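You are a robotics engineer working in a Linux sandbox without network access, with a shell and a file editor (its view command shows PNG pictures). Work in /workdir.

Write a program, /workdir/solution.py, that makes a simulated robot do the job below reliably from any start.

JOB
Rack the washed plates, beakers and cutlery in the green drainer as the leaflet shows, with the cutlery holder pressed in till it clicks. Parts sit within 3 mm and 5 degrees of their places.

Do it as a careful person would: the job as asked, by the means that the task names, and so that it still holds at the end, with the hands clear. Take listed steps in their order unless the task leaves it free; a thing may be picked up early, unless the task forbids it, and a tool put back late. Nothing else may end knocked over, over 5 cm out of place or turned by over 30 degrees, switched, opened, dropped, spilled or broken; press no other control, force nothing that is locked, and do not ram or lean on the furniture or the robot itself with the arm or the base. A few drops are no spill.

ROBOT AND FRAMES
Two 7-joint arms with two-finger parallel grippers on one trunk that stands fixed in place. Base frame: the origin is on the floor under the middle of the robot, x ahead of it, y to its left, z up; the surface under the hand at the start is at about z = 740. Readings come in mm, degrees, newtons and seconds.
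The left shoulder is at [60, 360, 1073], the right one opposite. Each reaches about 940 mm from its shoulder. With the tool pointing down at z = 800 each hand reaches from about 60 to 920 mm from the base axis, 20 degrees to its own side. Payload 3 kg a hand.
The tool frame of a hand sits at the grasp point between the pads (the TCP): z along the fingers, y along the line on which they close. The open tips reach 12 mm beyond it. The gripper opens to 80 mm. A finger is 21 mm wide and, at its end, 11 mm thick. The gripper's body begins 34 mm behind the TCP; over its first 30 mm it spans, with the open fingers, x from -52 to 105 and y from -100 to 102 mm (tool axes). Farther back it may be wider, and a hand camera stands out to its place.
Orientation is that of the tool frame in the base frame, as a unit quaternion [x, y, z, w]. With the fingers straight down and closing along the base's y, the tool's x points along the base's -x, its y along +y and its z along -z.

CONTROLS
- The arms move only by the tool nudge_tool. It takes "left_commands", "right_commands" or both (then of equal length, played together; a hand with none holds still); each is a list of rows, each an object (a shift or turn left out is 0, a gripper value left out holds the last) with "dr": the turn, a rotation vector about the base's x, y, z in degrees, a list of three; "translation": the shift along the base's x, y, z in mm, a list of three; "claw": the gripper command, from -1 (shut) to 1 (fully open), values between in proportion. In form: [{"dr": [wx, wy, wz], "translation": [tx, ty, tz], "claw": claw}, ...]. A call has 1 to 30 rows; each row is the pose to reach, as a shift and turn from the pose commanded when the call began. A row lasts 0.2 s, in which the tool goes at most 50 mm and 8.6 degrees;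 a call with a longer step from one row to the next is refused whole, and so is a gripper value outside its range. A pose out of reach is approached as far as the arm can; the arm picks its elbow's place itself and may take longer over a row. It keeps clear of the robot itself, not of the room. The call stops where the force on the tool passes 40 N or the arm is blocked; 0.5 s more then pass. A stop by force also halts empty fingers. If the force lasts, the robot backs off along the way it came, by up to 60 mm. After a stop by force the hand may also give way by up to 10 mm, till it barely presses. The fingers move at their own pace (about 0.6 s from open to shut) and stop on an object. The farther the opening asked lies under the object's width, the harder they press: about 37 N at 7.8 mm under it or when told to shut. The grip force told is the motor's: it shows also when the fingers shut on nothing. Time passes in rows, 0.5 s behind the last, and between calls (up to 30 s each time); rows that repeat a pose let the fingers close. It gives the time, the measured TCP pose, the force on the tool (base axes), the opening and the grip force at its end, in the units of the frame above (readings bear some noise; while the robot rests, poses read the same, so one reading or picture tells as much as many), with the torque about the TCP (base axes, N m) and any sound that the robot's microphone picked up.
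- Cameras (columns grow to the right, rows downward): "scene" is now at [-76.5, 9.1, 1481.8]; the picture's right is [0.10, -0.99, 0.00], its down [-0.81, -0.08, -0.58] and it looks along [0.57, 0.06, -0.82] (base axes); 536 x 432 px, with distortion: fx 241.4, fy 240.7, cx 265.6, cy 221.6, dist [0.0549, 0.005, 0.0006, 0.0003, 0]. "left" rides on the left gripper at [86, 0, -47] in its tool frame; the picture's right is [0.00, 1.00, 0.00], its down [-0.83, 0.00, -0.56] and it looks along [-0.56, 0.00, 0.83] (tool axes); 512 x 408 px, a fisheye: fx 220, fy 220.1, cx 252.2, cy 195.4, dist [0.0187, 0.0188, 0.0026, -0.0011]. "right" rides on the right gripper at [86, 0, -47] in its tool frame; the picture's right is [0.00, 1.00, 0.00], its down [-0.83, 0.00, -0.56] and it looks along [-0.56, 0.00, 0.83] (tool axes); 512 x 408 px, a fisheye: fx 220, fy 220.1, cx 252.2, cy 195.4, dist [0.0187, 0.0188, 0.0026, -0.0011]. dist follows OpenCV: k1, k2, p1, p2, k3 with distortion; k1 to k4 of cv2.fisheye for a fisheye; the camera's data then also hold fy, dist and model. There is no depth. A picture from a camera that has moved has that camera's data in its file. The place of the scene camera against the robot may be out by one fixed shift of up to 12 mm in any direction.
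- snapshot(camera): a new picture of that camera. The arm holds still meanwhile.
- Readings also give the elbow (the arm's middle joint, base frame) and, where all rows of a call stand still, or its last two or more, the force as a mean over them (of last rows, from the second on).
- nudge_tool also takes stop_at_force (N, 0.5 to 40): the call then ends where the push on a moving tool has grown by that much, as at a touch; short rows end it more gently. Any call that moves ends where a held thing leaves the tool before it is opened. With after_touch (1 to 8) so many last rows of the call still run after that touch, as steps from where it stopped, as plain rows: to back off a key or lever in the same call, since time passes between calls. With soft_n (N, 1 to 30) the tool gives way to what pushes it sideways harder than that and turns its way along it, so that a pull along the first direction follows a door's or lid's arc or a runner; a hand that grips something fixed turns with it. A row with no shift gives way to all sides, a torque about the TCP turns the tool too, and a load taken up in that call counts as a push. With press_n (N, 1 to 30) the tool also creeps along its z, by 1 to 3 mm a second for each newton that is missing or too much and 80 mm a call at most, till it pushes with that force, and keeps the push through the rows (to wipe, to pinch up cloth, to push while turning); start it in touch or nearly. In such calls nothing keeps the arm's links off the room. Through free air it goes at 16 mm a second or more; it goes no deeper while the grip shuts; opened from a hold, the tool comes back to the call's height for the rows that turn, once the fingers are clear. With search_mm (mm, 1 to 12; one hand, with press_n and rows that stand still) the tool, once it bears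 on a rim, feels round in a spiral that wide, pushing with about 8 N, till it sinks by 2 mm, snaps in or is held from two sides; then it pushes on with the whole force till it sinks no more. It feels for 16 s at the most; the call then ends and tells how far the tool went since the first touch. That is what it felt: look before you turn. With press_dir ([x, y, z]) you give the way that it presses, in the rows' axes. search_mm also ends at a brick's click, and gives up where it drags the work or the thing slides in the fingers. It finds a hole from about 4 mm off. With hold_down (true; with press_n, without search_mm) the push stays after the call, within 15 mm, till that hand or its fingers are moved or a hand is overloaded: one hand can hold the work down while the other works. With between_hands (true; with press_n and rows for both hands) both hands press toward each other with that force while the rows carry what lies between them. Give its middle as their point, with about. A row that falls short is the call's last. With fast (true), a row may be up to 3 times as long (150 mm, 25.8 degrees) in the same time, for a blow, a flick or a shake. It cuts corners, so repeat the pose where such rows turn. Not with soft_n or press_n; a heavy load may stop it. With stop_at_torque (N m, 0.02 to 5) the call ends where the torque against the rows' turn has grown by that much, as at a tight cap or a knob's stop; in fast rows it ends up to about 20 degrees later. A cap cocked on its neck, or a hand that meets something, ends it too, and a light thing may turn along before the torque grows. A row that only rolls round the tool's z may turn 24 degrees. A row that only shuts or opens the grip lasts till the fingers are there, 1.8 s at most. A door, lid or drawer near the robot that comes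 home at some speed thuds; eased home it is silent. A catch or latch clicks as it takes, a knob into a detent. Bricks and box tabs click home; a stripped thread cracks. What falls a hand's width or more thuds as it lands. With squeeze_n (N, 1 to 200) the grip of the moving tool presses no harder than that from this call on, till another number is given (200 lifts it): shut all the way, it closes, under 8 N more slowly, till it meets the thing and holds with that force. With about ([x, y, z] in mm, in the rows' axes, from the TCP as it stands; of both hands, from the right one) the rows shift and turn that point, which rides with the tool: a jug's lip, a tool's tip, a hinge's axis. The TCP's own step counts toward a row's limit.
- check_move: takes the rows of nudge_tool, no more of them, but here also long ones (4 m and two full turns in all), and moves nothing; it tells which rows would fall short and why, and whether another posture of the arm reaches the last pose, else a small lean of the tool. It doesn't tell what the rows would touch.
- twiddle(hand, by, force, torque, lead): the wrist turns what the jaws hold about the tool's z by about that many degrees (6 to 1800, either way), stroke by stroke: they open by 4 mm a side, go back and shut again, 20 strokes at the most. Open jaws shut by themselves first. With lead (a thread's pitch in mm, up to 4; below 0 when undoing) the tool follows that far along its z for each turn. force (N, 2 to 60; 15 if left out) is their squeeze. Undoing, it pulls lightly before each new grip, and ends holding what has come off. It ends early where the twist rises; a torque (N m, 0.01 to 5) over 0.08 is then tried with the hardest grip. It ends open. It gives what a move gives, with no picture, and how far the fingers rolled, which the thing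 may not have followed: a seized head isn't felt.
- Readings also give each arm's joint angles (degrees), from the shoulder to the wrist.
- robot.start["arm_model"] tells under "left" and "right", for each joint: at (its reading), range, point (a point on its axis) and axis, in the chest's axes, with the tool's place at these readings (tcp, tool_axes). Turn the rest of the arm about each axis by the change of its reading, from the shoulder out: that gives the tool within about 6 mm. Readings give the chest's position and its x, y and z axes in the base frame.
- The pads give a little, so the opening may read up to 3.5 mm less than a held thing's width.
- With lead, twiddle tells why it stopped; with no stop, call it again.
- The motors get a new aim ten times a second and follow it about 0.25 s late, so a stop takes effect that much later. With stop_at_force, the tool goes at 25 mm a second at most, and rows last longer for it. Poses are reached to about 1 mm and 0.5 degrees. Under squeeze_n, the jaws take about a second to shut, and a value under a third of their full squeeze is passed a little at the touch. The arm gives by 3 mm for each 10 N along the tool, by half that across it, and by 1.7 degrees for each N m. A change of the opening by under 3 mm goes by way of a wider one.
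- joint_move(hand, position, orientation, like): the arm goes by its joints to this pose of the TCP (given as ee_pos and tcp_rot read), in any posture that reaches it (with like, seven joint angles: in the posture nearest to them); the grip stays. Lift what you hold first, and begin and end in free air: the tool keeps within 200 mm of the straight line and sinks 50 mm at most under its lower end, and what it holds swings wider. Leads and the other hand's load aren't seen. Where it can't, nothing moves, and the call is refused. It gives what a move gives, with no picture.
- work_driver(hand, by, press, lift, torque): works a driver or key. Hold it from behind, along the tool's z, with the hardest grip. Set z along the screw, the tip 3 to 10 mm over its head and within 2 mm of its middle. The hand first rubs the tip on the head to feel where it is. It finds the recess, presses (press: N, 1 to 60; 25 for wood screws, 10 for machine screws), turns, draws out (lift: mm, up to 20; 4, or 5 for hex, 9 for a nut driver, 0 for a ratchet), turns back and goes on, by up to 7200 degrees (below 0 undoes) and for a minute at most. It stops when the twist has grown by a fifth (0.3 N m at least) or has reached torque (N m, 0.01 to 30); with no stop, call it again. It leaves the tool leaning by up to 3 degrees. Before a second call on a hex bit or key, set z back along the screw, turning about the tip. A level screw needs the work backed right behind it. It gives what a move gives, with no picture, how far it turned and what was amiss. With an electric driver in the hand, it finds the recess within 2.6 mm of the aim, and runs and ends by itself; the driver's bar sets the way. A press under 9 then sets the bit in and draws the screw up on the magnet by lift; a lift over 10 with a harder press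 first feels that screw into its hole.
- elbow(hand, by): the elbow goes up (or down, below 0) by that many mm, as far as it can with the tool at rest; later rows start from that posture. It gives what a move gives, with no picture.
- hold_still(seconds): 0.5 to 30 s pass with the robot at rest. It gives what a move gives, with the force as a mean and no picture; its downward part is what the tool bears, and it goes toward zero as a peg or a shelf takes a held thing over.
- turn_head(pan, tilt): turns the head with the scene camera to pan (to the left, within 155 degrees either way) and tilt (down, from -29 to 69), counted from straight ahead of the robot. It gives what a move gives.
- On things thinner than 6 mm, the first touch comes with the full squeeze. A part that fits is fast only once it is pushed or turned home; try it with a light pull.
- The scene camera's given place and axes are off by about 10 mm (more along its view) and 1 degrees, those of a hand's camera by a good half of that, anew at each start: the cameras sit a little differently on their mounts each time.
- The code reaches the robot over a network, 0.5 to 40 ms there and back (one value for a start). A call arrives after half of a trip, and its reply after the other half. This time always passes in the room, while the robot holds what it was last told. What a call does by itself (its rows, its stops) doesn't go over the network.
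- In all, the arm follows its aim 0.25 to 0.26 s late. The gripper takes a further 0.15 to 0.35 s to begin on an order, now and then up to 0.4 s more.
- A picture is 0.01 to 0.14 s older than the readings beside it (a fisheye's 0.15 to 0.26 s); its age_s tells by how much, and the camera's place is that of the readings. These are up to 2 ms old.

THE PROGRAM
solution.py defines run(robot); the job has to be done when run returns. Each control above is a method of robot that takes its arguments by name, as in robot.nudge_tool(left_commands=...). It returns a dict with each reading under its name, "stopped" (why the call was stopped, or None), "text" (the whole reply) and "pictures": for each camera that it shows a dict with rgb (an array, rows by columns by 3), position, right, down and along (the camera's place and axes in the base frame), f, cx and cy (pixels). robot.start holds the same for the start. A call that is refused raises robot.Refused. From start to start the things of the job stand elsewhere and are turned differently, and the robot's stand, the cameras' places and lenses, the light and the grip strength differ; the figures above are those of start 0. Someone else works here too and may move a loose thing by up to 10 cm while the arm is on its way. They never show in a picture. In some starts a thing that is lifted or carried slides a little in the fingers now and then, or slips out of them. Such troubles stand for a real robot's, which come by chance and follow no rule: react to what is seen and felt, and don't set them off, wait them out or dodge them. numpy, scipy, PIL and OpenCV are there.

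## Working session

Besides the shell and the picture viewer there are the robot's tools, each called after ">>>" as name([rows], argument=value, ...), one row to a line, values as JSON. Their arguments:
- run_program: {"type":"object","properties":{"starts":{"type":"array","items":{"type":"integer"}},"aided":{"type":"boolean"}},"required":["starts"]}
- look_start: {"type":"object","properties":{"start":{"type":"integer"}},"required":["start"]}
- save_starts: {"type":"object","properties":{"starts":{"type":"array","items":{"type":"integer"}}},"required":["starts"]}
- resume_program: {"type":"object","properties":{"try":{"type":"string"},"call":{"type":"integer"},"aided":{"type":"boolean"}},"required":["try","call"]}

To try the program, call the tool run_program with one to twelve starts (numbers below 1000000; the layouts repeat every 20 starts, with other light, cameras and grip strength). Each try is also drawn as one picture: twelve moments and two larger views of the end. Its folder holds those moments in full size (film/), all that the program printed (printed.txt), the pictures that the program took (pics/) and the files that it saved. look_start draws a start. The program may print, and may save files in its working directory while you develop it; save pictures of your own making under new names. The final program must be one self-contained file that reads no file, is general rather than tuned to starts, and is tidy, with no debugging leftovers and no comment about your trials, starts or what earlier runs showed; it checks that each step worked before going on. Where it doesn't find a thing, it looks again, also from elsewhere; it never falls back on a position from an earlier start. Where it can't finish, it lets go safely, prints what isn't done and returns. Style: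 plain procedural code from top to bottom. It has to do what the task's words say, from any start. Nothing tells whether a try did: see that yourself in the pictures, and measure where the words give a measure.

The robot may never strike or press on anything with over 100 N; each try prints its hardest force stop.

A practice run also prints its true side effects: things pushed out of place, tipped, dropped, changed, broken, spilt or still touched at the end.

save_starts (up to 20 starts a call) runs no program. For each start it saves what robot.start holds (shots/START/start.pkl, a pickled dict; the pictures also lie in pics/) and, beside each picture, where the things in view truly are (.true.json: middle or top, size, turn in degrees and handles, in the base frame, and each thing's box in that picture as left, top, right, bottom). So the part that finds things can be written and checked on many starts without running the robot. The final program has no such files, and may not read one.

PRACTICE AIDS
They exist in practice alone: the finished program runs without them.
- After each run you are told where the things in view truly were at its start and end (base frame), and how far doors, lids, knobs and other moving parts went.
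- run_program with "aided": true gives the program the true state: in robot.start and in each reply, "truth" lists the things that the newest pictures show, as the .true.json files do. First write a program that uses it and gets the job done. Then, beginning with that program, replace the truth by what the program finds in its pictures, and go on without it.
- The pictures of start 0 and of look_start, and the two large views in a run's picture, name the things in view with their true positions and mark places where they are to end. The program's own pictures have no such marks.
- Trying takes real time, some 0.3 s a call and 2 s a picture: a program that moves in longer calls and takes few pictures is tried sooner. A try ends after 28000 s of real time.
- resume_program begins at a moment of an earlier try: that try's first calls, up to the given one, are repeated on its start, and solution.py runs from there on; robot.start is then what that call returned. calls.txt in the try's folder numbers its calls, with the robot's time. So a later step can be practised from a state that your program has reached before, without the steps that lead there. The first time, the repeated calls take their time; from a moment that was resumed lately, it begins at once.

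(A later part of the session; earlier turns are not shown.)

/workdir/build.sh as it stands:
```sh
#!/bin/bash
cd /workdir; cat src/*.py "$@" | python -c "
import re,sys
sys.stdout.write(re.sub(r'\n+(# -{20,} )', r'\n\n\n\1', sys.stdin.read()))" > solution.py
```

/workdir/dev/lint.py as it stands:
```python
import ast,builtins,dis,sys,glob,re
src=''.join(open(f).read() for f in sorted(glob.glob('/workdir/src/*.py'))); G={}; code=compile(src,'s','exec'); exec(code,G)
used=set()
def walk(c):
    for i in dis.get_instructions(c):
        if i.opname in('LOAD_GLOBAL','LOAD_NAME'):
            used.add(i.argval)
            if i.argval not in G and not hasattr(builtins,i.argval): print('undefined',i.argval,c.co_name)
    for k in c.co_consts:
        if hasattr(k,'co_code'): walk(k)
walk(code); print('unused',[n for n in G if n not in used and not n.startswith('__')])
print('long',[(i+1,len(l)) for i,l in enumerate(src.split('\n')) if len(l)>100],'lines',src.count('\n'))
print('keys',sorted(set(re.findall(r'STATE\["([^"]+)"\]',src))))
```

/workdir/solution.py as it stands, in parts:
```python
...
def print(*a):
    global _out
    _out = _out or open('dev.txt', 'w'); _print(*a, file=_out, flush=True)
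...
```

```bash
cd /workdir; cat src/j_skills.py src/k_job.py
```

```text
# ---------------------------------------------------------------- taking and placing

def approach(name):
    """Brings a hand over the part and looks again from there. Gives the hand and the grasp."""
    kind, view = PARTS[name][0], find(name)
    for _ in range(3):
        hand, way = choose_grasp(name)
        T = STATE["things"][name][1]
        tool = T @ way["tool"]
        STATE["failed grasps"].append((hand, tool))
        set_opening(hand, way["opening"])
        travel(hand, way_in(hand, tool) + way_up(hand, way, T, tool))
        seen, share = refit(name, T, [view, snap(hand)])
        if share < 0.35 or np.linalg.norm(middle_of(kind, seen) - middle_of(kind, T)) > 12:
            break
        remember(name, seen)
        if np.linalg.norm(difference(T, seen)[3:]) < 8:
            return hand, way
    raise RuntimeError("it is no longer where it was")


def reach_in(hand, tool, beyond):
    """Brings the open fingers to the grasp, or by touch as far beyond it as they can go."""
    if follow(hand, [backed(tool, 30)], stop_at_force=8):
        raise RuntimeError("the hand met something")
    settle(hand, backed(tool, 30))
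    touched = (follow(hand, [backed(tool, 3)], step=6, stop_at_force=5)
               or follow(hand, [backed(tool, -beyond)], step=1.5, stop_at_force=2.5))
    if apply(inv(tool), tool_pose(hand)[:3, 3])[2] < -4:
        raise RuntimeError("the hand met something")
    if touched:
        follow(hand, [backed(tool_pose(hand), 0.7)])


def take(name):
    """Finds the part, grips it and lifts it."""
    hand, way = approach(name)
    T = STATE["things"][name][1]
    tool = T @ way["tool"]
    reach_in(hand, tool, 5 * way["pivots"])
    tool = tool_pose(hand)
    width = set_opening(hand, 0, squeeze_n=way["squeeze"])
    if abs(width - way["width"]) > 3 + way["width"] / 6:
        raise RuntimeError(f"the fingers closed to {width:.0f} mm")
    del STATE["things"][name]
    pose = way["pose"] if way["pivots"] else inv(tool) @ T
    lifted = way_up(hand, way, T, tool)
    STATE["held"][hand] = way | {"name": name, "pose": pose, "as taken": pose,
                                 "way up": [tool] + lifted}
    if way["pivots"]:
        swing_up(hand, tool, lifted)
    else:
        follow(hand, lifted, step=15)
    check_grip(hand)


def swing_up(hand, tool, arc):
    """Lifts a plate along the arc, so that it turns upright in the fingers."""
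    follow(hand, arc[:2], step=9)
    if reading(hand, "grip_width") > 27:
        follow(hand, [tool], step=9)
        STATE["held"][hand] = None
        raise RuntimeError("it does not turn in the fingers")
    follow(hand, arc[2:], step=12)


def measure_in_hand(hand):
    """Notes how a plate, a beaker or the holder really lies in the fingers."""
    hold, tool, view = STATE["held"][hand], tool_pose(hand), snap(hand)
    T, share = refit(hold["name"], tool @ hold["as taken"], [view], held=True)
    if share < 0.7:
        T, share = max((T, share), refit(hold["name"], T, [view], held=True), key=lambda f: f[1])
    if share < 0.35:
        raise RuntimeError("it cannot be made out in the fingers")
    hold["pose"] = inv(tool) @ T


def check_bowl(hand):
    """Makes sure that a piece of cutlery, whose handle is hidden, still lies as it was taken."""
    hold = STATE["held"][hand]
    name, T = hold["name"], tool_pose(hand) @ hold["pose"]
    seen, share = refit(name, T, [snap(hand)], held=True)
    aside = np.linalg.norm(apply(inv(T), bowl_of(PARTS[name][0], seen))[:2])
    leeway = 1 + STATE["tries"][name] / 5
    if share * leeway < 0.35 or aside > 1.9 * leeway:
        raise RuntimeError("it has slid in the fingers")


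def destination(hand):
    """Where the held part goes next, and whether that is its place in the drainer."""
    hold = STATE["held"][hand]
    for stage in range(3):
        place = choose_place(hand, hold["name"], hold, stage)
        if place is not None:
            return place, stage == 0
    raise RuntimeError("there is no way to put it down")


def press(hand, **search):
    """Presses the holder down into its socket, unless it has clicked in already."""
    if not STATE["clicked"]:
        call("nudge_tool", **{hand + "_commands": [{}] * 8}, press_n=28, **search)


def press_ends(hand):
    """Presses with the fingertips on each end cup of the holder in turn, till it clicks."""
    place, tool = STATE["drainer"] @ PARTS["cutlery holder"][2], tool_pose(hand)
    set_opening(hand, 20)
    for x in CUPS[::2] * 2:
        if not STATE["clicked"]:
            on_rim = shift(apply(place, [x, 0, 49.5]) - tool[:3, 3]) @ tool
            follow(hand, [backed(on_rim, 30)], step=15)
            settle(hand, backed(on_rim, 30))
            follow(hand, [on_rim], step=3, stop_at_force=3)
            press(hand)
            follow(hand, [backed(tool_pose(hand), 45)], step=15)


def draw_back(hand):
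    """Draws open fingers a little way back along their own direction, and then up."""
    clear = backed(tool_pose(hand), 30)
    follow(hand, [clear, keep_out(hand, shift(0, 0, 35) @ clear)], step=15, rest=2)


def let_go(hand):
    hold = STATE["held"][hand]
    set_opening(hand, max(hold["release"], reading(hand, "grip_width") + 5))
    STATE["held"][hand] = None
    remember(hold["name"], tool_pose(hand) @ hold["pose"])
    draw_back(hand)


def bring_over(hand):
    """Carries the held part over its destination. Gives the tool's pose for letting go."""
    hold = STATE["held"][hand]
    kind = PARTS[hold["name"]][0]
    place, racks = destination(hand)
    for _ in range(3):
        rise = shift(0, 0, heights_over(kind, racks)[0])
        tool = place @ inv(hold["pose"])
        above = keep_out(hand, rise @ tool)
        travel(hand, [above, tool, backed(tool, 30)])
        check_grip(hand)
        if kind not in CUTLERY:
            measure_in_hand(hand)
            place, racks = destination(hand)
        elif racks:
            check_bowl(hand)
        tool = place @ inv(hold["pose"])
        if np.linalg.norm(difference(above, keep_out(hand, rise @ tool))) < 50:
            return tool, racks
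    raise RuntimeError("it keeps shifting in the fingers")


def put(hand):
    """Lowers the held part into its destination and lets go. Tells whether that is the drainer."""
    kind = PARTS[STATE["held"][hand]["name"]][0]
    tool, racks = bring_over(hand)
    aside = STATE["drainer"][:3, 1] * 4 * (kind == "plate")
    above, entry = (shift(aside + height * Z) @ tool for height in heights_over(kind, racks))
    if follow(hand, [keep_out(hand, above), entry], step=10, stop_at_force=8):
        raise RuntimeError("something is in its way")
    settle(hand, entry)
    way = [shift(aside + 52 * Z) @ tool, shift(38 * Z) @ tool] if kind == "plate" else []
    graze, touch = (6, 4) if kind == "plate" else (3.5, 2.5)
    beyond = 0 if kind in CUTLERY and not racks else 14  # the fingertips would meet the board first
    if not follow(hand, way + [shift(0, 0, 6) @ tool], step=5, stop_at_force=graze):
        follow(hand, [shift(0, 0, -beyond) @ tool], step=2, stop_at_force=touch)
    check_grip(hand)
    if tool_pose(hand)[2, 3] - tool[2, 3] > 12:
        raise RuntimeError("it does not go down")
    if racks and kind in CUTLERY:
        check_bowl(hand)
    if racks and kind == "holder":
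        press(hand)
    let_go(hand)
    STATE["failed grasps"].clear()
    if racks and kind == "holder" and not STATE["clicked"]:
        press_ends(hand)
    return racks


def put_back(hand):
    """Sets the held part down by touch, back along the way it was lifted."""
    way = STATE["held"][hand]["way up"][::-1]
    travel(hand, way)
    follow(hand, way[1:] + [shift(0, 0, -1) @ way[-1]], step=4, stop_at_force=4)
    let_go(hand)


def set_down(hand):
    """Lowers the held part by touch where it is."""
    tool = tool_pose(hand)
    follow(hand, [shift(0, 0, ground(tool[:3, 3]) - tool[2, 3]) @ tool], step=5, stop_at_force=4)
    let_go(hand)


# ---------------------------------------------------------------- checking

def misfit(name, T):
    """How far a part is from its place, in mm and degrees; a single view tells height badly."""
    place = STATE["drainer"] @ PARTS[name][2]
    return np.linalg.norm((T - place)[:3, 3] * [1, 1, 0.5]), angle(T[:3, 2], place[:3, 2])


def shows_in_place(name, view):
    """Whether the view bears out that the part sits in its place."""
    kind, _, place = PARTS[name]
    place = STATE["drainer"] @ place
    if kind in CUTLERY:
        T, score = fit_standing(kind, place, view)
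        sits = score > 0.27 and misfit(name, T)[1] < 8
    else:
        eye, d, outward = outline(view, name, place[:3, 3], 10)
        T, share = fit_shape(kind, place, [(eye, d, outward)], True, 1, (3, 2, 1, 1, 0.7, 0.7))
        off, askew = misfit(name, T)
        sits = (share > 0.3 and off < (3 if kind == "plate" else 2.5) and askew < 5
                and np.mean(silhouette_gaps(kind, T, eye, d)[0] > 2.5) < 0.12)
    if sits:
        remember(name, T)
    return sits


def sits_right(name, views):
    """Whether the part is in its place, by the views at hand or by new ones, which it adds."""
    kind, _, place = PARTS[name]
    place = STATE["drainer"] @ place
    if kind == "holder":
        if STATE["clicked"]:
            remember(name, place)
        return STATE["clicked"]
    if kind in CUTLERY:
        target, sides = bowl_of(kind, place), [(-90, 65, 150), (-50, 65, 150), (-130, 65, 150)]
    else:
        headings = (-40, 0, -90) if kind == "plate" else (60, 0, -40)
        target, sides = place[:3, 3], [(heading, 72, 230) for heading in headings]
    if any(shows_in_place(name, view) for view in views):
        return True
    for side in sides:
        views.append(look("left" if kind == "plate" else "right", target, *side))
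        if shows_in_place(name, views[-1]):
            return True
    return False


def review():
    """Looks at all that has been racked once more; what has been disturbed is to be done again."""
    views = []
    for name in reversed(PARTS):
        if name in STATE["racked"] and not sits_right(name, views):
            print(f"{name}: it is no longer in its place")
            STATE["racked"].discard(name)


# ---------------------------------------------------------------- the job

STEPS = [[name for name in PARTS if PARTS[name][0] in kinds]
         for kinds in (["plate"], ["beaker"], ["holder"], CUTLERY)]
TRIES, MOST_SECONDS, MOST_COMPUTING = 12, 2400, 1800


def recover():
    """Draws the hands away from whatever they touch, after a step has gone wrong."""
    for hand in SIDE:
        tool = tool_pose(hand)
        try:
            if STATE["held"][hand]:
                rise = np.clip(STATE["drainer"][2, 3] + 300 - tool[2, 3], 0, 80)
                follow(hand, [keep_out(hand, shift(0, 0, rise) @ tool)], step=15)
            elif tool[2, 3] < STATE["drainer"][2, 3] + 220:
                set_opening(hand, max(reading(hand, "grip_width") + 6, 18))
                draw_back(hand)
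        except RuntimeError as trouble:
            print(f"{hand} hand: {trouble}")


def attempt(label, action, *arguments):
    """Runs an action and gives its result; after trouble it frees the hands and gives None."""
    try:
        return action(*arguments)
    except RuntimeError as trouble:
        print(f"{label}: {trouble}")
        STATE["trouble"] = str(trouble)
        recover()
        return None


def empty_hands():
    """Puts back whatever a hand still holds."""
    for hand in SIDE:
        for action in (put_back, put_back, set_down):
            if STATE["held"][hand]:
                attempt(f"{hand} hand", action, hand)


def rack(name):
    """Takes a part and puts it down, in the drainer if it can. Tells whether it sits there."""
    known = STATE["things"].get(name)
    if known and misfit(name, known[1])[0] < 12 and sits_right(name, []):
        return True
    attempt(name, take, name)
    for hand, _ in product(SIDE, range(1 if PARTS[name][0] in CUTLERY else 3)):
        if STATE["held"][hand] and attempt(name, put, hand):
            return sits_right(name, [])
    return False


def swap_with_twin(name):
    """Lets two loose parts that look alike change names, so that the other is tried next."""
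    known = STATE["things"]
    for other in PARTS:
        if (other != name and PARTS[other][:2] == PARTS[name][:2] and other not in STATE["racked"]
                and name in known and other in known):
            mine, theirs = known[name][1], known[other][1]
            remember(name, theirs)
            remember(other, mine)


def do_step(names):
    """Racks the parts of one step. Plates go in from the back; of others, any that can be had."""
    tries = STATE["tries"]
    while todo := [name for name in names if name not in STATE["racked"] and tries[name] < TRIES]:
        name = todo[0] if PARTS[todo[0]][0] == "plate" else min(todo, key=lambda n: tries[n] // 3)
        STATE["trouble"] = ""
        if (any(STATE["held"].values()) or STATE["readings"]["clock"] > MOST_SECONDS
                or process_time() - STATE["began"] > MOST_COMPUTING):
            return
        if attempt(name, rack, name):
            STATE["racked"].add(name)
        empty_hands()
        if "no way" in STATE["trouble"]:
            swap_with_twin(name)
        tries[name] += 3 if re.search("not found|no way", STATE["trouble"]) else 1


def survey():
    """Finds the drainer, the leaflet, the cutlery and, roughly, the other parts."""
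    scene, views = find_drainer()
    find_leaflet(views)
    for name, (_, colour, _) in PARTS.items():
        if colour:
            seen = [place for place in sightings(scene, name) if all(
                np.linalg.norm(place - other) > 30 for other in STATE["last seen"].values())]
            if seen:
                STATE["last seen"][name] = seen[0]
    rests = apply(STATE["drainer"], [-60, -290, 0])
    note_cutlery(look("right", rests, 20, 85, 210), rests)
    return True


def note_loose_parts():
    """Finds the beakers and the holder, so that no part is set down with a hand in their way."""
    for name in STEPS[1] + STEPS[2]:
        if name not in STATE["things"]:
            attempt(name, find, name)


def do_job():
    """Goes through the leaflet's steps; after each, all that is racked is looked over."""
    for count in range(1, len(STEPS) + 1):
        if count == len(STEPS) and "cutlery holder" not in STATE["racked"]:
            return
        if count == 2:
            note_loose_parts()
        for _ in range(3):
            for names in STEPS[:count]:
                do_step(names)
            racked = set(STATE["racked"])
            attempt("review", review)
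            if STATE["racked"] == racked:
                break


def run(robot):
    STATE.update(robot=robot, readings=dict(robot.start), drainer=shift(450, 0, 750), things={},
                 gains={}, mounts=dict.fromkeys(SIDE, CAMERA_MOUNT), held=dict.fromkeys(SIDE),
                 racked=set(), clicked=False, tries=dict.fromkeys(PARTS, 0), began=process_time())
    STATE["last seen"], STATE["failed grasps"] = {}, []
    for hand in SIDE:
        STATE["things"][hand + " pedestal"] = ("pedestal", shift(shoulder(hand)))
    if attempt("survey", survey) or attempt("survey", survey):
        do_job()
    empty_hands()
    for hand in SIDE:
        attempt(f"{hand} hand", park, hand)
    missing = [name for name in PARTS if name not in STATE["racked"]]
    print("Not done: " + ", ".join(missing) if missing else "Everything is racked.")
```

View /workdir/runs/047_start220/film.png

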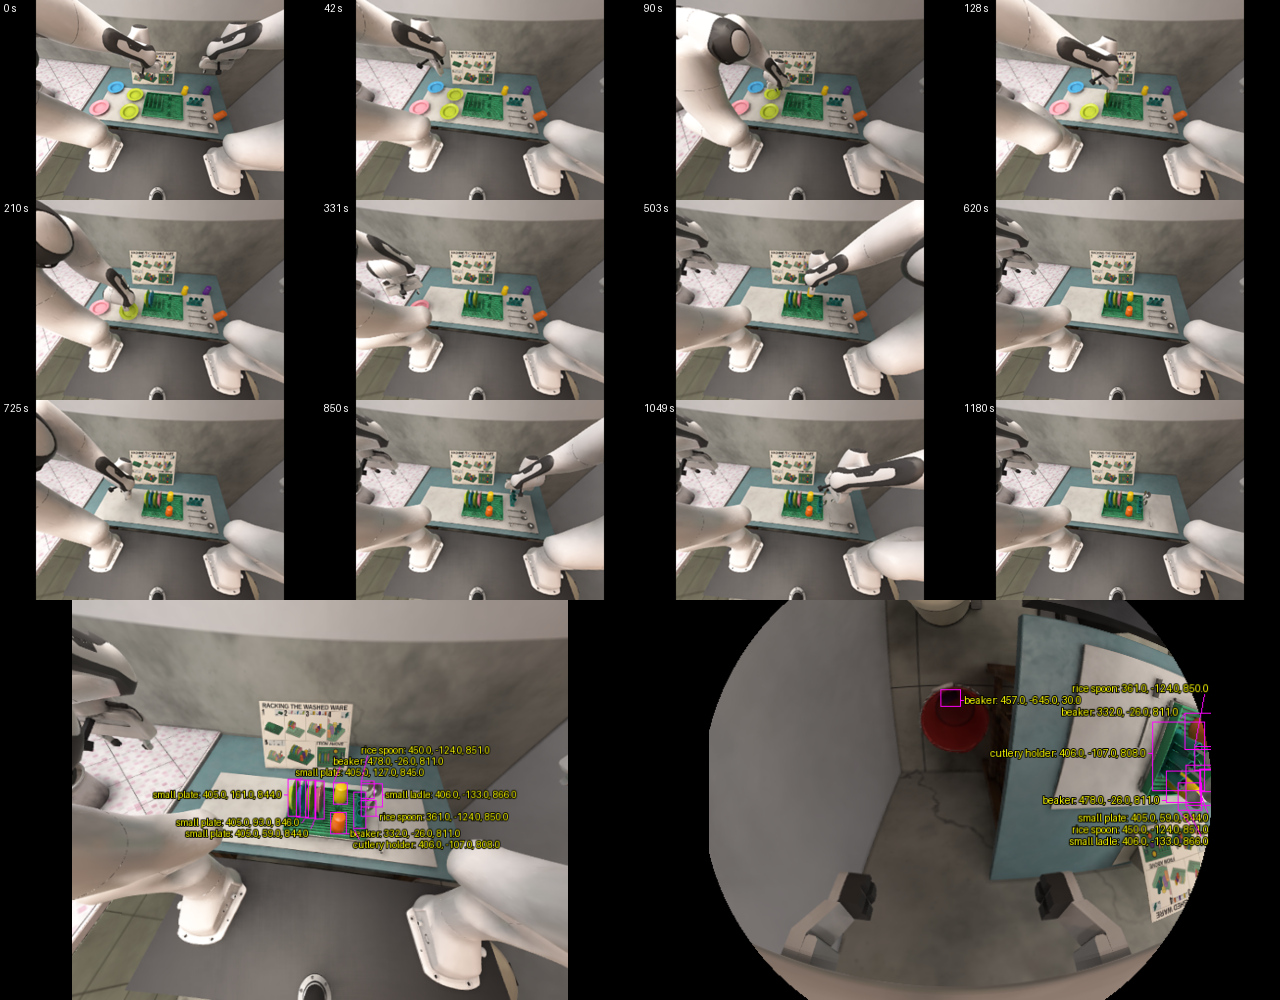

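```bash
cd /workdir; ./build.sh; python dev/lint.py; python -c "import ast;ast.parse(open('solution.py').read());print('ok')"; wc -l solution.py; grep -n "open(\|truth\|pickle\|dev\.\|imwrite\|\.save(" solution.py; diff -rq src dev/src_044
```

```text
unused ['run']
long [] lines 1961
keys ['began', 'clicked', 'drainer', 'failed grasps', 'gains', 'held', 'last seen', 'mounts', 'racked', 'readings', 'robot', 'things', 'tries', 'trouble']
ok
1968 solution.py
```

>>> run_program(starts=[320,321,322,323,324,325,326,327,328,329,330,331])

```text
start 320: the program ran to its end; ended at 898 s after 593 calls; force stops 0; side effects: none; picture: runs/048_start320/film.png
truly, at the start (base frame, mm): small plate middle [315.0, 295.0, 763.0], turned -90.0 degrees; small plate middle [561.0, 502.0, 763.0], turned 109.0 degrees; small plate middle [495.0, 295.0, 763.0], turned -90.0 degrees; small plate middle [322.0, 549.0, 763.0], turned -2.0 degrees; beaker middle [358.0, -415.0, 787.0], turned 136.0 degrees; beaker middle [615.0, -359.0, 781.0], turned 126.0 degrees; beaker middle [581.0, -156.0, 791.0], turned 21.0 degrees; rice spoon middle [390.0, -255.0, 755.0], turned 27.0 degrees; rice spoon middle [333.0, -255.0, 755.0], turned 27.0 degrees; small ladle middle [270.0, -273.0, 761.0], turned 101.0 degrees; cutlery holder middle [465.0, -240.0, 788.0], turned -179.0 degrees; drainer leaflet middle [761.0, 165.0, 873.0], turned -86.0 degrees; dish drainer middle [405.0, 25.0, 794.0], turned -90.0 degrees; long draining board middle [405.0, 90.0, 754.0], turned -90.0 degrees
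truly, at the end (base frame, mm): small plate middle [405.0, 93.0, 845.0], turned 2.0 degrees; small plate middle [405.0, 127.0, 846.0], turned 178.0 degrees; small plate middle [405.0, 161.0, 846.0], turned -172.0 degrees; small plate middle [405.0, 59.0, 844.0], turned 1.0 degrees; beaker middle [332.0, -25.0, 811.0], turned -68.0 degrees; beaker middle [404.0, -24.0, 811.0], turned -143.0 degrees; beaker middle [477.0, -24.0, 811.0], turned 87.0 degrees; rice spoon middle [362.0, -125.0, 852.0], turned -89.0 degrees; rice spoon middle [451.0, -125.0, 851.0], turned -87.0 degrees; small ladle middle [405.0, -135.0, 865.0], turned -89.0 degrees; cutlery holder middle [405.0, -108.0, 808.0], turned 90.0 degrees
second lime plate: it does not turn in the fingers
orange beaker: it is no longer in its place
Everything is racked.

start 321: the program ran to its end; ended at 902 s after 584 calls; force stops 0; side effects: none; picture: runs/048_start321/film.png
truly, at the start (base frame, mm): small plate middle [415.0, 295.0, 763.0], turned -90.0 degrees; small plate middle [676.0, 488.0, 763.0], turned 3.0 degrees; small plate middle [626.0, 312.0, 763.0], turned -180.0 degrees; small plate middle [457.0, 523.0, 763.0], turned -51.0 degrees; beaker middle [735.0, -205.0, 781.0], turned 10.0 degrees; beaker middle [561.0, -283.0, 791.0], turned 18.0 degrees; beaker middle [708.0, 8.0, 787.0], turned -122.0 degrees; rice spoon middle [490.0, -255.0, 755.0], turned 27.0 degrees; rice spoon middle [433.0, -255.0, 755.0], turned 27.0 degrees; small ladle middle [370.0, -273.0, 761.0], turned 101.0 degrees; cutlery holder middle [492.0, -367.0, 788.0], turned -88.0 degrees; drainer leaflet middle [862.0, 155.0, 873.0], turned -90.0 degrees; dish drainer middle [505.0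, 25.0, 794.0], turned -90.0 degrees; long draining board middle [505.0, 90.0, 754.0], turned -90.0 degrees
truly, at the end (base frame, mm): small plate middle [505.0, 93.0, 846.0], turned -98.0 degrees; small plate middle [505.0, 127.0, 846.0], turned 3.0 degrees; small plate middle [505.0, 161.0, 845.0], turned -156.0 degrees; small plate middle [505.0, 59.0, 844.0], turned -3.0 degrees; beaker middle [431.0, -26.0, 811.0], turned -1.0 degrees; beaker middle [505.0, -25.0, 811.0], turned 59.0 degrees; beaker middle [578.0, -24.0, 811.0], turned -81.0 degrees; rice spoon middle [461.0, -123.0, 850.0], turned -98.0 degrees; rice spoon middle [549.0, -123.0, 850.0], turned -90.0 degrees; small ladle middle [505.0, -132.0, 866.0], turned -92.0 degrees; cutlery holder middle [506.0, -107.0, 808.0], turned -90.0 degrees
first lime plate: it is no longer where it was
orange beaker: it slipped out of the fingers
orange beaker: it slipped out of the fingers
orange beaker: it slipped out of the fingers
Everything is racked.

start 322: the program ran to its end; ended at 881 s after 555 calls; force stops 0; side effects: none; picture: runs/048_start322/film.png
truly, at the start (base frame, mm): small plate middle [365.0, 345.0, 763.0], turned -90.0 degrees; small plate middle [561.0, 574.0, 763.0], turned 106.0 degrees; small plate middle [545.0, 345.0, 763.0], turned -90.0 degrees; small plate middle [354.0, 584.0, 763.0], turned 119.0 degrees; beaker middle [455.0, -411.0, 766.0], turned 170.0 degrees; beaker middle [664.0, -301.0, 781.0], turned 81.0 degrees; beaker middle [658.0, -107.0, 787.0], turned 138.0 degrees; rice spoon middle [440.0, -205.0, 755.0], turned 26.0 degrees; rice spoon middle [383.0, -205.0, 755.0], turned 26.0 degrees; small ladle middle [320.0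, -223.0, 761.0], turned 100.0 degrees; cutlery holder middle [541.0, -213.0, 788.0], turned 119.0 degrees; drainer leaflet middle [755.0, 190.0, 873.0], turned -89.0 degrees; dish drainer middle [455.0, 75.0, 794.0], turned -90.0 degrees; long draining board middle [455.0, 140.0, 754.0], turned -90.0 degrees
truly, at the end (base frame, mm): small plate middle [455.0, 143.0, 846.0], turned -93.0 degrees; small plate middle [455.0, 177.0, 844.0], turned 161.0 degrees; small plate middle [455.0, 211.0, 846.0], turned -4.0 degrees; small plate middle [455.0, 109.0, 844.0], turned 179.0 degrees; beaker middle [381.0, 25.0, 811.0], turned 21.0 degrees; beaker middle [453.0, 26.0, 811.0], turned 125.0 degrees; beaker middle [529.0, 26.0, 811.0], turned -102.0 degrees; rice spoon middle [499.0, -73.0, 850.0], turned -89.0 degrees; rice spoon middle [408.0, -72.0, 850.0], turned -96.0 degrees; small ladle middle [455.0, -82.0, 866.0], turned -91.0 degrees; cutlery holder middle [455.0, -57.0, 808.0], turned 90.0 degrees
far spoon: it is no longer where it was
far spoon: it has slid in the fingers
ladle: it has slid in the fingers
Everything is racked.

start 323: the program ran to its end; ended at 737 s after 481 calls; force stops 0; side effects: none; picture: runs/048_start323/film.png
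truly, at the start (base frame, mm): small plate middle [365.0, 345.0, 763.0], turned -90.0 degrees; small plate middle [568.0, 561.0, 763.0], turned -167.0 degrees; small plate middle [545.0, 345.0, 763.0], turned -90.0 degrees; small plate middle [365.0, 525.0, 763.0], turned -90.0 degrees; beaker middle [572.0, -389.0, 781.0], turned 39.0 degrees; beaker middle [679.0, -331.0, 781.0], turned -164.0 degrees; beaker middle [692.0, -124.0, 781.0], turned -142.0 degrees; rice spoon middle [440.0, -205.0, 755.0], turned 26.0 degrees; rice spoon middle [383.0, -205.0, 755.0], turned 26.0 degrees; small ladle middle [320.0, -223.0, 761.0], turned 100.0 degrees; cutlery holder middle [513.0, -220.0, 788.0], turned 0.0 degrees; drainer leaflet middle [776.0, 173.0, 873.0], turned -90.0 degrees; dish drainer middle [455.0, 75.0, 794.0], turned -90.0 degrees; long draining board middle [455.0, 140.0, 754.0], turned -90.0 degrees
truly, at the end (base frame, mm): small plate middle [455.0, 143.0, 845.0], turned -5.0 degrees; small plate middle [455.0, 177.0, 846.0], turned -179.0 degrees; small plate middle [455.0, 211.0, 845.0], turned -174.0 degrees; small plate middle [455.0, 109.0, 844.0], turned 3.0 degrees; beaker middle [382.0, 26.0, 811.0], turned 54.0 degrees; beaker middle [454.0, 26.0, 811.0], turned -117.0 degrees; beaker middle [527.0, 26.0, 811.0], turned -75.0 degrees; rice spoon middle [410.0, -74.0, 851.0], turned -91.0 degrees; rice spoon middle [497.0, -75.0, 851.0], turned -92.0 degrees; small ladle middle [455.0, -84.0, 866.0], turned -90.0 degrees; cutlery holder middle [455.0, -58.0, 808.0], turned -90.0 degrees
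ladle: it has slid in the fingers
Everything is racked.

start 324: the program ran to its end; ended at 746 s after 488 calls; force stops 0; side effects: none; picture: runs/048_start324/film.png
truly, at the start (base frame, mm): small plate middle [361.0, 325.0, 763.0], turned 178.0 degrees; small plate middle [617.0, 509.0, 763.0], turned -53.0 degrees; small plate middle [594.0, 281.0, 763.0], turned 179.0 degrees; small plate middle [337.0, 553.0, 763.0], turned -57.0 degrees; beaker middle [484.0, -424.0, 781.0], turned 89.0 degrees; beaker middle [394.0, -428.0, 781.0], turned -134.0 degrees; beaker middle [677.0, -356.0, 781.0], turned -150.0 degrees; rice spoon middle [440.0, -255.0, 755.0], turned 27.0 degrees; rice spoon middle [383.0, -255.0, 755.0], turned 27.0 degrees; small ladle middle [320.0, -273.0, 761.0], turned 101.0 degrees; cutlery holder middle [595.0, -215.0, 788.0], turned -74.0 degrees; drainer leaflet middle [795.0, 125.0, 873.0], turned -88.0 degrees; dish drainer middle [455.0, 25.0, 794.0], turned -90.0 degrees; long draining board middle [455.0, 90.0, 754.0], turned -90.0 degrees
truly, at the end (base frame, mm): small plate middle [455.0, 93.0, 846.0], turned 180.0 degrees; small plate middle [455.0, 127.0, 845.0], turned -3.0 degrees; small plate middle [455.0, 161.0, 846.0], turned -177.0 degrees; small plate middle [455.0, 59.0, 844.0], turned -3.0 degrees; beaker middle [383.0, -25.0, 811.0], turned 147.0 degrees; beaker middle [455.0, -25.0, 811.0], turned -70.0 degrees; beaker middle [528.0, -26.0, 811.0], turned -58.0 degrees; rice spoon middle [410.0, -123.0, 850.0], turned -93.0 degrees; rice spoon middle [499.0, -124.0, 850.0], turned -87.0 degrees; small ladle middle [455.0, -133.0, 866.0], turned -91.0 degrees; cutlery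 holder middle [455.0, -107.0, 808.0], turned -90.0 degrees
far spoon: it has slid in the fingers
right hand: it slipped out of the fingers
Everything is racked.

start 325: the program ran to its end; ended at 1043 s after 644 calls; force stops 0; side effects: none; picture: runs/048_start325/film.png
truly, at the start (base frame, mm): small plate middle [345.0, 206.0, 763.0], turned -14.0 degrees; small plate middle [587.0, 368.0, 763.0], turned -172.0 degrees; small plate middle [545.0, 195.0, 763.0], turned -90.0 degrees; small plate middle [327.0, 409.0, 763.0], turned 94.0 degrees; beaker middle [675.0, -88.0, 775.0], turned 99.0 degrees; beaker middle [508.0, -321.0, 791.0], turned 102.0 degrees; beaker middle [681.0, -388.0, 781.0], turned 23.0 degrees; rice spoon middle [440.0, -355.0, 755.0], turned 27.0 degrees; rice spoon middle [383.0, -355.0, 755.0], turned 27.0 degrees; small ladle middle [320.0, -373.0, 761.0], turned 100.0 degrees; cutlery holder middle [520.0, -471.0, 788.0], turned -13.0 degrees; drainer leaflet middle [813.0, 60.0, 873.0], turned -92.0 degrees; long draining board middle [455.0, -10.0, 754.0], turned -90.0 degrees; dish drainer middle [455.0, -75.0, 794.0], turned -90.0 degrees
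truly, at the end (base frame, mm): small plate middle [455.0, -7.0, 844.0], turned -179.0 degrees; small plate middle [455.0, 27.0, 844.0], turned -19.0 degrees; small plate middle [455.0, 61.0, 844.0], turned -2.0 degrees; small plate middle [455.0, -41.0, 846.0], turned 173.0 degrees; beaker middle [382.0, -125.0, 811.0], turned 172.0 degrees; beaker middle [456.0, -123.0, 811.0], turned 141.0 degrees; beaker middle [528.0, -122.0, 811.0], turned 106.0 degrees; rice spoon middle [412.0, -225.0, 850.0], turned -90.0 degrees; rice spoon middle [499.0, -225.0, 850.0], turned -88.0 degrees; small ladle middle [455.0, -235.0, 866.0], turned -90.0 degrees; cutlery holder middle [455.0, -208.0, 808.0], turned -90.0 degrees
blue plate: it slipped out of the fingers
orange beaker: something is in its way
orange beaker: it slipped out of the fingers
ladle: it has slid in the fingers
Everything is racked.

start 326: the program ran to its end; ended at 834 s after 535 calls; force stops 1, the hardest at 40 N; side effects: none; picture: runs/048_start326/film.png
truly, at the start (base frame, mm): small plate middle [365.0, 345.0, 763.0], turned -90.0 degrees; small plate middle [599.0, 573.0, 763.0], turned 9.0 degrees; small plate middle [545.0, 345.0, 763.0], turned -90.0 degrees; small plate middle [360.0, 621.0, 763.0], turned 73.0 degrees; beaker middle [686.0, -333.0, 766.0], turned -177.0 degrees; beaker middle [443.0, -399.0, 766.0], turned 21.0 degrees; beaker middle [685.0, -141.0, 781.0], turned 144.0 degrees; rice spoon middle [440.0, -205.0, 755.0], turned 26.0 degrees; rice spoon middle [383.0, -205.0, 755.0], turned 26.0 degrees; small ladle middle [320.0, -223.0, 761.0], turned 100.0 degrees; cutlery holder middle [554.0, -270.0, 788.0], turned 170.0 degrees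; drainer leaflet middle [805.0, 167.0, 873.0], turned -96.0 degrees; long draining board middle [455.0, 140.0, 754.0], turned -90.0 degrees; dish drainer middle [455.0, 75.0, 794.0], turned -90.0 degrees
truly, at the end (base frame, mm): small plate middle [455.0, 143.0, 844.0], turned -6.0 degrees; small plate middle [455.0, 177.0, 846.0], turned 4.0 degrees; small plate middle [455.0, 211.0, 846.0], turned 0.0 degrees; small plate middle [455.0, 109.0, 844.0], turned 19.0 degrees; beaker middle [383.0, 25.0, 811.0], turned 100.0 degrees; beaker middle [454.0, 24.0, 811.0], turned 157.0 degrees; beaker middle [528.0, 25.0, 811.0], turned -152.0 degrees; rice spoon middle [412.0, -75.0, 850.0], turned -90.0 degrees; rice spoon middle [499.0, -75.0, 850.0], turned -86.0 degrees; small ladle middle [454.0, -85.0, 866.0], turned -90.0 degrees; cutlery holder middle [455.0, -58.0, 808.0], turned 90.0 degrees
yellow beaker: it is no longer where it was
Everything is racked.

start 327: the program ran to its end; ended at 734 s after 486 calls; force stops 0; side effects: none; picture: runs/048_start327/film.png
truly, at the start (base frame, mm): small plate middle [415.0, 195.0, 763.0], turned -90.0 degrees; small plate middle [665.0, 439.0, 763.0], turned -70.0 degrees; small plate middle [595.0, 195.0, 763.0], turned -90.0 degrees; small plate middle [409.0, 404.0, 763.0], turned 93.0 degrees; beaker middle [668.0, -537.0, 781.0], turned -105.0 degrees; beaker middle [728.0, -395.0, 781.0], turned 27.0 degrees; beaker middle [570.0, -464.0, 791.0], turned -17.0 degrees; rice spoon middle [490.0, -355.0, 755.0], turned 26.0 degrees; rice spoon middle [433.0, -355.0, 755.0], turned 26.0 degrees; small ladle middle [370.0, -373.0, 761.0], turned 100.0 degrees; cutlery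 holder middle [454.0, -529.0, 778.0], turned -82.0 degrees; dish drainer middle [505.0, -75.0, 794.0], turned -90.0 degrees; long draining board middle [505.0, -10.0, 754.0], turned -90.0 degrees; drainer leaflet middle [827.0, 91.0, 873.0], turned -88.0 degrees
truly, at the end (base frame, mm): small plate middle [505.0, -7.0, 846.0], turned -180.0 degrees; small plate middle [505.0, 27.0, 846.0], turned -3.0 degrees; small plate middle [505.0, 61.0, 845.0], turned -6.0 degrees; small plate middle [505.0, -41.0, 845.0], turned 173.0 degrees; beaker middle [432.0, -125.0, 811.0], turned -76.0 degrees; beaker middle [506.0, -125.0, 811.0], turned 84.0 degrees; beaker middle [578.0, -124.0, 811.0], turned 81.0 degrees; rice spoon middle [459.0, -224.0, 850.0], turned -101.0 degrees; rice spoon middle [552.0, -223.0, 850.0], turned -77.0 degrees; small ladle middle [506.0, -233.0, 866.0], turned -87.0 degrees; cutlery holder middle [505.0, -207.0, 808.0], turned -90.0 degrees
Everything is racked.

start 328: the program ran to its end; ended at 849 s after 546 calls; force stops 0; side effects: none; picture: runs/048_start328/film.png
truly, at the start (base frame, mm): small plate middle [315.0, 395.0, 763.0], turned -90.0 degrees; small plate middle [511.0, 660.0, 763.0], turned 104.0 degrees; small plate middle [536.0, 429.0, 763.0], turned 94.0 degrees; small plate middle [315.0, 575.0, 763.0], turned -90.0 degrees; beaker middle [512.0, -117.0, 791.0], turned 82.0 degrees; beaker middle [618.0, -115.0, 781.0], turned 4.0 degrees; beaker middle [444.0, -276.0, 791.0], turned 89.0 degrees; rice spoon middle [390.0, -155.0, 755.0], turned 26.0 degrees; rice spoon middle [333.0, -155.0, 755.0], turned 26.0 degrees; small ladle middle [270.0, -173.0, 761.0], turned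 100.0 degrees; cutlery holder middle [587.0, -344.0, 778.0], turned 86.0 degrees; drainer leaflet middle [748.0, 198.0, 873.0], turned -85.0 degrees; long draining board middle [405.0, 190.0, 754.0], turned -90.0 degrees; dish drainer middle [405.0, 125.0, 794.0], turned -90.0 degrees
truly, at the end (base frame, mm): small plate middle [405.0, 193.0, 846.0], turned -1.0 degrees; small plate middle [405.0, 227.0, 846.0], turned 138.0 degrees; small plate middle [405.0, 261.0, 845.0], turned 177.0 degrees; small plate middle [405.0, 159.0, 846.0], turned -171.0 degrees; beaker middle [332.0, 75.0, 811.0], turned 66.0 degrees; beaker middle [406.0, 76.0, 811.0], turned 38.0 degrees; beaker middle [478.0, 76.0, 811.0], turned 156.0 degrees; rice spoon middle [356.0, -23.0, 850.0], turned -110.0 degrees; rice spoon middle [450.0, -24.0, 850.0], turned -80.0 degrees; small ladle middle [405.0, -33.0, 866.0], turned -89.0 degrees; cutlery holder middle [405.0, -7.0, 808.0], turned 90.0 degrees
near spoon: it has slid in the fingers
right hand: it slipped out of the fingers
ladle: it has slid in the fingers
Everything is racked.

start 329: the program ran to its end; ended at 702 s after 458 calls; force stops 0; side effects: none; picture: runs/048_start329/film.png
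truly, at the start (base frame, mm): small plate middle [401.0, 294.0, 763.0], turned 108.0 degrees; small plate middle [622.0, 506.0, 763.0], turned -29.0 degrees; small plate middle [607.0, 280.0, 763.0], turned 1.0 degrees; small plate middle [380.0, 512.0, 763.0], turned -49.0 degrees; beaker middle [620.0, -483.0, 781.0], turned 84.0 degrees; beaker middle [734.0, -272.0, 781.0], turned -169.0 degrees; beaker middle [736.0, -358.0, 781.0], turned 176.0 degrees; rice spoon middle [490.0, -305.0, 755.0], turned 26.0 degrees; rice spoon middle [433.0, -305.0, 755.0], turned 26.0 degrees; small ladle middle [370.0, -323.0, 761.0], turned 100.0 degrees; cutlery holder middle [593.0, -311.0, 788.0], turned 106.0 degrees; drainer leaflet middle [836.0, 105.0, 873.0], turned -94.0 degrees; dish drainer middle [505.0, -25.0, 794.0], turned -90.0 degrees; long draining board middle [505.0, 40.0, 754.0], turned -90.0 degrees
truly, at the end (base frame, mm): small plate middle [505.0, 43.0, 846.0], turned -5.0 degrees; small plate middle [505.0, 77.0, 846.0], turned 0.0 degrees; small plate middle [505.0, 111.0, 846.0], turned 0.0 degrees; small plate middle [505.0, 9.0, 846.0], turned 0.0 degrees; beaker middle [431.0, -75.0, 811.0], turned 115.0 degrees; beaker middle [505.0, -75.0, 811.0], turned -129.0 degrees; beaker middle [579.0, -74.0, 811.0], turned -103.0 degrees; rice spoon middle [463.0, -174.0, 852.0], turned -90.0 degrees; rice spoon middle [548.0, -174.0, 850.0], turned -94.0 degrees; small ladle middle [507.0, -184.0, 867.0], turned -89.0 degrees; cutlery holder middle [506.0, -158.0, 809.0], turned -90.0 degrees
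Everything is racked.

start 330: the program ran to its end; ended at 991 s after 651 calls; force stops 0; side effects: none; picture: runs/048_start330/film.png
truly, at the start (base frame, mm): small plate middle [272.0, 347.0, 763.0], turned 16.0 degrees; small plate middle [567.0, 541.0, 763.0], turned 166.0 degrees; small plate middle [495.0, 345.0, 763.0], turned -90.0 degrees; small plate middle [338.0, 545.0, 763.0], turned -166.0 degrees; beaker middle [399.0, -373.0, 786.0], turned -53.0 degrees; beaker middle [561.0, -369.0, 787.0], turned 169.0 degrees; beaker middle [629.0, -155.0, 781.0], turned -64.0 degrees; rice spoon middle [390.0, -205.0, 755.0], turned 27.0 degrees; rice spoon middle [333.0, -205.0, 755.0], turned 27.0 degrees; small ladle middle [270.0, -223.0, 761.0], turned 101.0 degrees; cutlery holder middle [517.0, -174.0, 788.0], turned -16.0 degrees; drainer leaflet middle [704.0, 133.0, 873.0], turned -88.0 degrees; dish drainer middle [405.0, 75.0, 794.0], turned -90.0 degrees; long draining board middle [405.0, 140.0, 754.0], turned -90.0 degrees
truly, at the end (base frame, mm): small plate middle [406.0, 143.0, 846.0], turned 176.0 degrees; small plate middle [405.0, 177.0, 845.0], turned -178.0 degrees; small plate middle [405.0, 211.0, 845.0], turned -166.0 degrees; small plate middle [406.0, 109.0, 844.0], turned -2.0 degrees; beaker middle [333.0, 26.0, 811.0], turned -87.0 degrees; beaker middle [405.0, 26.0, 811.0], turned 179.0 degrees; beaker middle [478.0, 27.0, 811.0], turned -1.0 degrees; rice spoon middle [363.0, -74.0, 851.0], turned -91.0 degrees; rice spoon middle [450.0, -74.0, 851.0], turned -87.0 degrees; small ladle middle [406.0, -84.0, 866.0], turned -91.0 degrees; cutlery holder middle [406.0, -57.0, 808.0],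 turned -90.0 degrees
Everything is racked.

start 331: the program ran to its end; ended at 708 s after 474 calls; force stops 0; side effects: none; picture: runs/048_start331/film.png
truly, at the start (base frame, mm): small plate middle [383.0, 304.0, 763.0], turned -95.0 degrees; small plate middle [590.0, 512.0, 763.0], turned -178.0 degrees; small plate middle [647.0, 319.0, 763.0], turned 177.0 degrees; small plate middle [379.0, 531.0, 763.0], turned 48.0 degrees; beaker middle [729.0, -379.0, 781.0], turned 69.0 degrees; beaker middle [597.0, -418.0, 787.0], turned 130.0 degrees; beaker middle [515.0, -415.0, 787.0], turned -95.0 degrees; rice spoon middle [490.0, -255.0, 755.0], turned 26.0 degrees; rice spoon middle [433.0, -255.0, 755.0], turned 26.0 degrees; small ladle middle [370.0, -273.0, 761.0], turned 100.0 degrees; cutlery holder middle [701.0, -223.0, 786.0], turned 129.0 degrees; dish drainer middle [505.0, 25.0, 794.0], turned -90.0 degrees; long draining board middle [505.0, 90.0, 754.0], turned -90.0 degrees; drainer leaflet middle [854.0, 118.0, 873.0], turned -86.0 degrees
truly, at the end (base frame, mm): small plate middle [505.0, 93.0, 844.0], turned -19.0 degrees; small plate middle [505.0, 127.0, 845.0], turned -179.0 degrees; small plate middle [505.0, 161.0, 845.0], turned -177.0 degrees; small plate middle [505.0, 59.0, 846.0], turned 85.0 degrees; beaker middle [433.0, -24.0, 811.0], turned 91.0 degrees; beaker middle [505.0, -25.0, 811.0], turned -129.0 degrees; beaker middle [576.0, -24.0, 811.0], turned -54.0 degrees; rice spoon middle [461.0, -124.0, 851.0], turned -91.0 degrees; rice spoon middle [552.0, -124.0, 850.0], turned -74.0 degrees; small ladle middle [506.0, -134.0, 866.0], turned -86.0 degrees; cutlery holder middle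 [505.0, -108.0, 808.0], turned 90.0 degrees
purple beaker: it is no longer where it was
Everything is racked.
```

```bash
cd /workdir; cp solution.py dev/solution_048.py; cat > dev/chk048.py <<'E'
import numpy as np
D={320:((405,25),[(405,93,845),(405,127,846),(405,161,846),(405,59,844)],[(332,-25),(404,-24),(477,-24)],(405,-108,808),[(362,-125,852),(451,-125,851),(405,-135,865)]),
321:((505,25),[(505,93,846),(505,127,846),(505,161,845),(505,59,844)],[(431,-26),(505,-25),(578,-24)],(506,-107,808),[(461,-123,850),(549,-123,850),(505,-132,866)]),
322:((455,75),[(455,143,846),(455,177,844),(455,211,846),(455,109,844)],[(381,25),(453,26),(529,26)],(455,-57,808),[(408,-72,850),(499,-73,850),(455,-82,866)]),
323:((455,75),[(455,143,845),(455,177,846),(455,211,845),(455,109,844)],[(382,26),(454,26),(527,26)],(455,-58,808),[(410,-74,851),(497,-75,851),(455,-84,866)]),
324:((455,25),[(455,93,846),(455,127,845),(455,161,846),(455,59,844)],[(383,-25),(455,-25),(528,-26)],(455,-107,808),[(410,-123,850),(499,-124,850),(455,-133,866)]),
325:((455,-75),[(455,-7,844),(455,27,844),(455,61,844),(455,-41,846)],[(382,-125),(456,-123),(528,-122)],(455,-208,808),[(412,-225,850),(499,-225,850),(455,-235,866)]),
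326:((455,75),[(455,143,844),(455,177,846),(455,211,846),(455,109,844)],[(383,25),(454,24),(528,25)],(455,-58,808),[(412,-75,850),(499,-75,850),(454,-85,866)]),
327:((505,-75),[(505,-7,846),(505,27,846),(505,61,845),(505,-41,845)],[(432,-125),(506,-125),(578,-124)],(505,-207,808),[(459,-224,850),(552,-223,850),(506,-233,866)]),
328:((405,125),[(405,193,846),(405,227,846),(405,261,845),(405,159,846)],[(332,75),(406,76),(478,76)],(405,-7,808),[(356,-23,850),(450,-24,850),(405,-33,866)]),
329:((505,-25),[(505,43,846),(505,77,846),(505,111,846),(505,9,846)],[(431,-75),(505,-75),(579,-74)],(506,-158,809),[(463,-174,852),(548,-174,850),(507,-184,867)]),
330:((405,75),[(406,143,846),(405,177,845),(405,211,845),(406,109,844)],[(333,26),(405,26),(478,27)],(406,-57,808),[(363,-74,851),(450,-74,851),(406,-84,866)]),
331:((505,25),[(505,93,844),(505,127,845),(505,161,845),(505,59,846)],[(433,-24),(505,-25),(576,-24)],(505,-108,808),[(461,-124,851),(552,-124,850),(506,-134,866)])}
for s,(d,p,b,h,c) in D.items():
    d=np.array(d)
    pe=max(np.hypot(*(np.array(q[:2])-d-(0,y))) for q,y in zip(p,(68,102,136,34)))
    be=[round(float(np.hypot(*(np.array(q)-d-(x,-50)))),1) for q,x in zip(b,(-73,0,73))]
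    print(s,'plates',round(pe,1),'beakers',be,'holder',np.array(h[:2])-d-(0,-132),h[2],'cutlery',[tuple(int(v) for v in np.array(q[:2])-np.array(h[:2]))+(q[2],) for q in c])
E
python dev/chk048.py; cat src/a_base.py; ls start0 start0/pics
```

```text
320 plates 0.0 beakers [0.0, 1.4, 1.4] holder [ 0 -1] 808 cutlery [(-43, -17, 852), (46, -17, 851), (0, -27, 865)]
321 plates 0.0 beakers [1.4, 0.0, 1.0] holder [1 0] 808 cutlery [(-45, -16, 850), (43, -16, 850), (-1, -25, 866)]
322 plates 0.0 beakers [1.0, 2.2, 1.4] holder [0 0] 808 cutlery [(-47, -15, 850), (44, -16, 850), (0, -25, 866)]
323 plates 0.0 beakers [1.0, 1.4, 1.4] holder [ 0 -1] 808 cutlery [(-45, -16, 851), (42, -17, 851), (0, -26, 866)]
324 plates 0.0 beakers [1.0, 0.0, 1.0] holder [0 0] 808 cutlery [(-45, -16, 850), (44, -17, 850), (0, -26, 866)]
325 plates 0.0 beakers [0.0, 2.2, 3.0] holder [ 0 -1] 808 cutlery [(-43, -17, 850), (44, -17, 850), (0, -27, 866)]
326 plates 0.0 beakers [1.0, 1.4, 0.0] holder [ 0 -1] 808 cutlery [(-43, -17, 850), (44, -17, 850), (-1, -27, 866)]
327 plates 0.0 beakers [0.0, 1.0, 1.0] holder [0 0] 808 cutlery [(-46, -17, 850), (47, -16, 850), (1, -26, 866)]
328 plates 0.0 beakers [0.0, 1.4, 1.0] holder [0 0] 808 cutlery [(-49, -16, 850), (45, -17, 850), (0, -26, 866)]
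329 plates 0.0 beakers [1.0, 0.0, 1.4] holder [ 1 -1] 809 cutlery [(-43, -16, 852), (42, -16, 850), (1, -26, 867)]
330 plates 1.0 beakers [1.4, 1.0, 2.0] holder [1 0] 808 cutlery [(-43, -17, 851), (44, -17, 851), (0, -27, 866)]
331 plates 0.0 beakers [1.4, 0.0, 2.2] holder [ 0 -1] 808 cutlery [(-44, -16, 851), (47, -16, 850), (1, -26, 866)]
"""Racks the plates, beakers and cutlery in the green drainer, as its leaflet shows.

Lengths are in mm, angles in degrees. A pose is a 4 x 4 matrix in the base frame.
A step that goes wrong raises RuntimeError; the part is then found afresh and tried again.
"""
import re
from functools import cache
from itertools import islice, product, takewhile, tee
from time import process_time

import cv2
import numpy as np
from scipy.fft import fft2, ifft2
from scipy.linalg import inv
from scipy.ndimage import gaussian_filter1d, map_coordinates, maximum_filter, mean
from scipy.optimize import least_squares
from scipy.spatial import ConvexHull
from scipy.spatial.transform import Rotation

STATE = {}  # the robot, its latest readings and what is known of the scene


# ---------------------------------------------------------------- poses

X, Y, Z = np.eye(3)


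def unit(v):
    return v / (np.linalg.norm(v, axis=-1, keepdims=True) + 1e-12)


def shift(*v):
    T = np.eye(4)
    T[:3, 3] = np.hstack(v)
    return T


def turn(axis, degrees=1.0):
    T = np.eye(4)
    T[:3, :3] = Rotation.from_rotvec(np.multiply(axis, degrees), degrees=True).as_matrix()
    return T


def frame(origin, z, x):
    """The pose at origin with that z axis and its x axis as near to x as can be."""
    z = unit(z)
    y = unit(np.cross(z, x))
    T = shift(origin)
    T[:3, :3] = np.column_stack([np.cross(y, z), y, z])
    return T


def apply(T, points):
    return np.asarray(points) @ T[:3, :3].T + T[:3, 3]


def moved(T, step):
    """T shifted by step[:3] and turned about its own origin by step[3:], in base axes."""
    return shift(T[:3, 3] + step[:3]) @ turn(step[3:]) @ shift(-T[:3, 3]) @ T


def difference(A, B):
    """The step that takes pose A to pose B."""
    spin = Rotation.from_matrix(B[:3, :3] @ A[:3, :3].T).as_rotvec(degrees=True)
    return np.r_[B[:3, 3] - A[:3, 3], spin]


def angle(a, b):
    return np.degrees(np.arccos(np.clip(unit(a) @ unit(b), -1, 1)))


def bearing(v):
    return np.degrees(np.arctan2(v[1], v[0]))

start0:
pics

start0/pics:
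000_left.json
000_left.png
000_right.json
000_right.png
000_scene.json
000_scene.png
```

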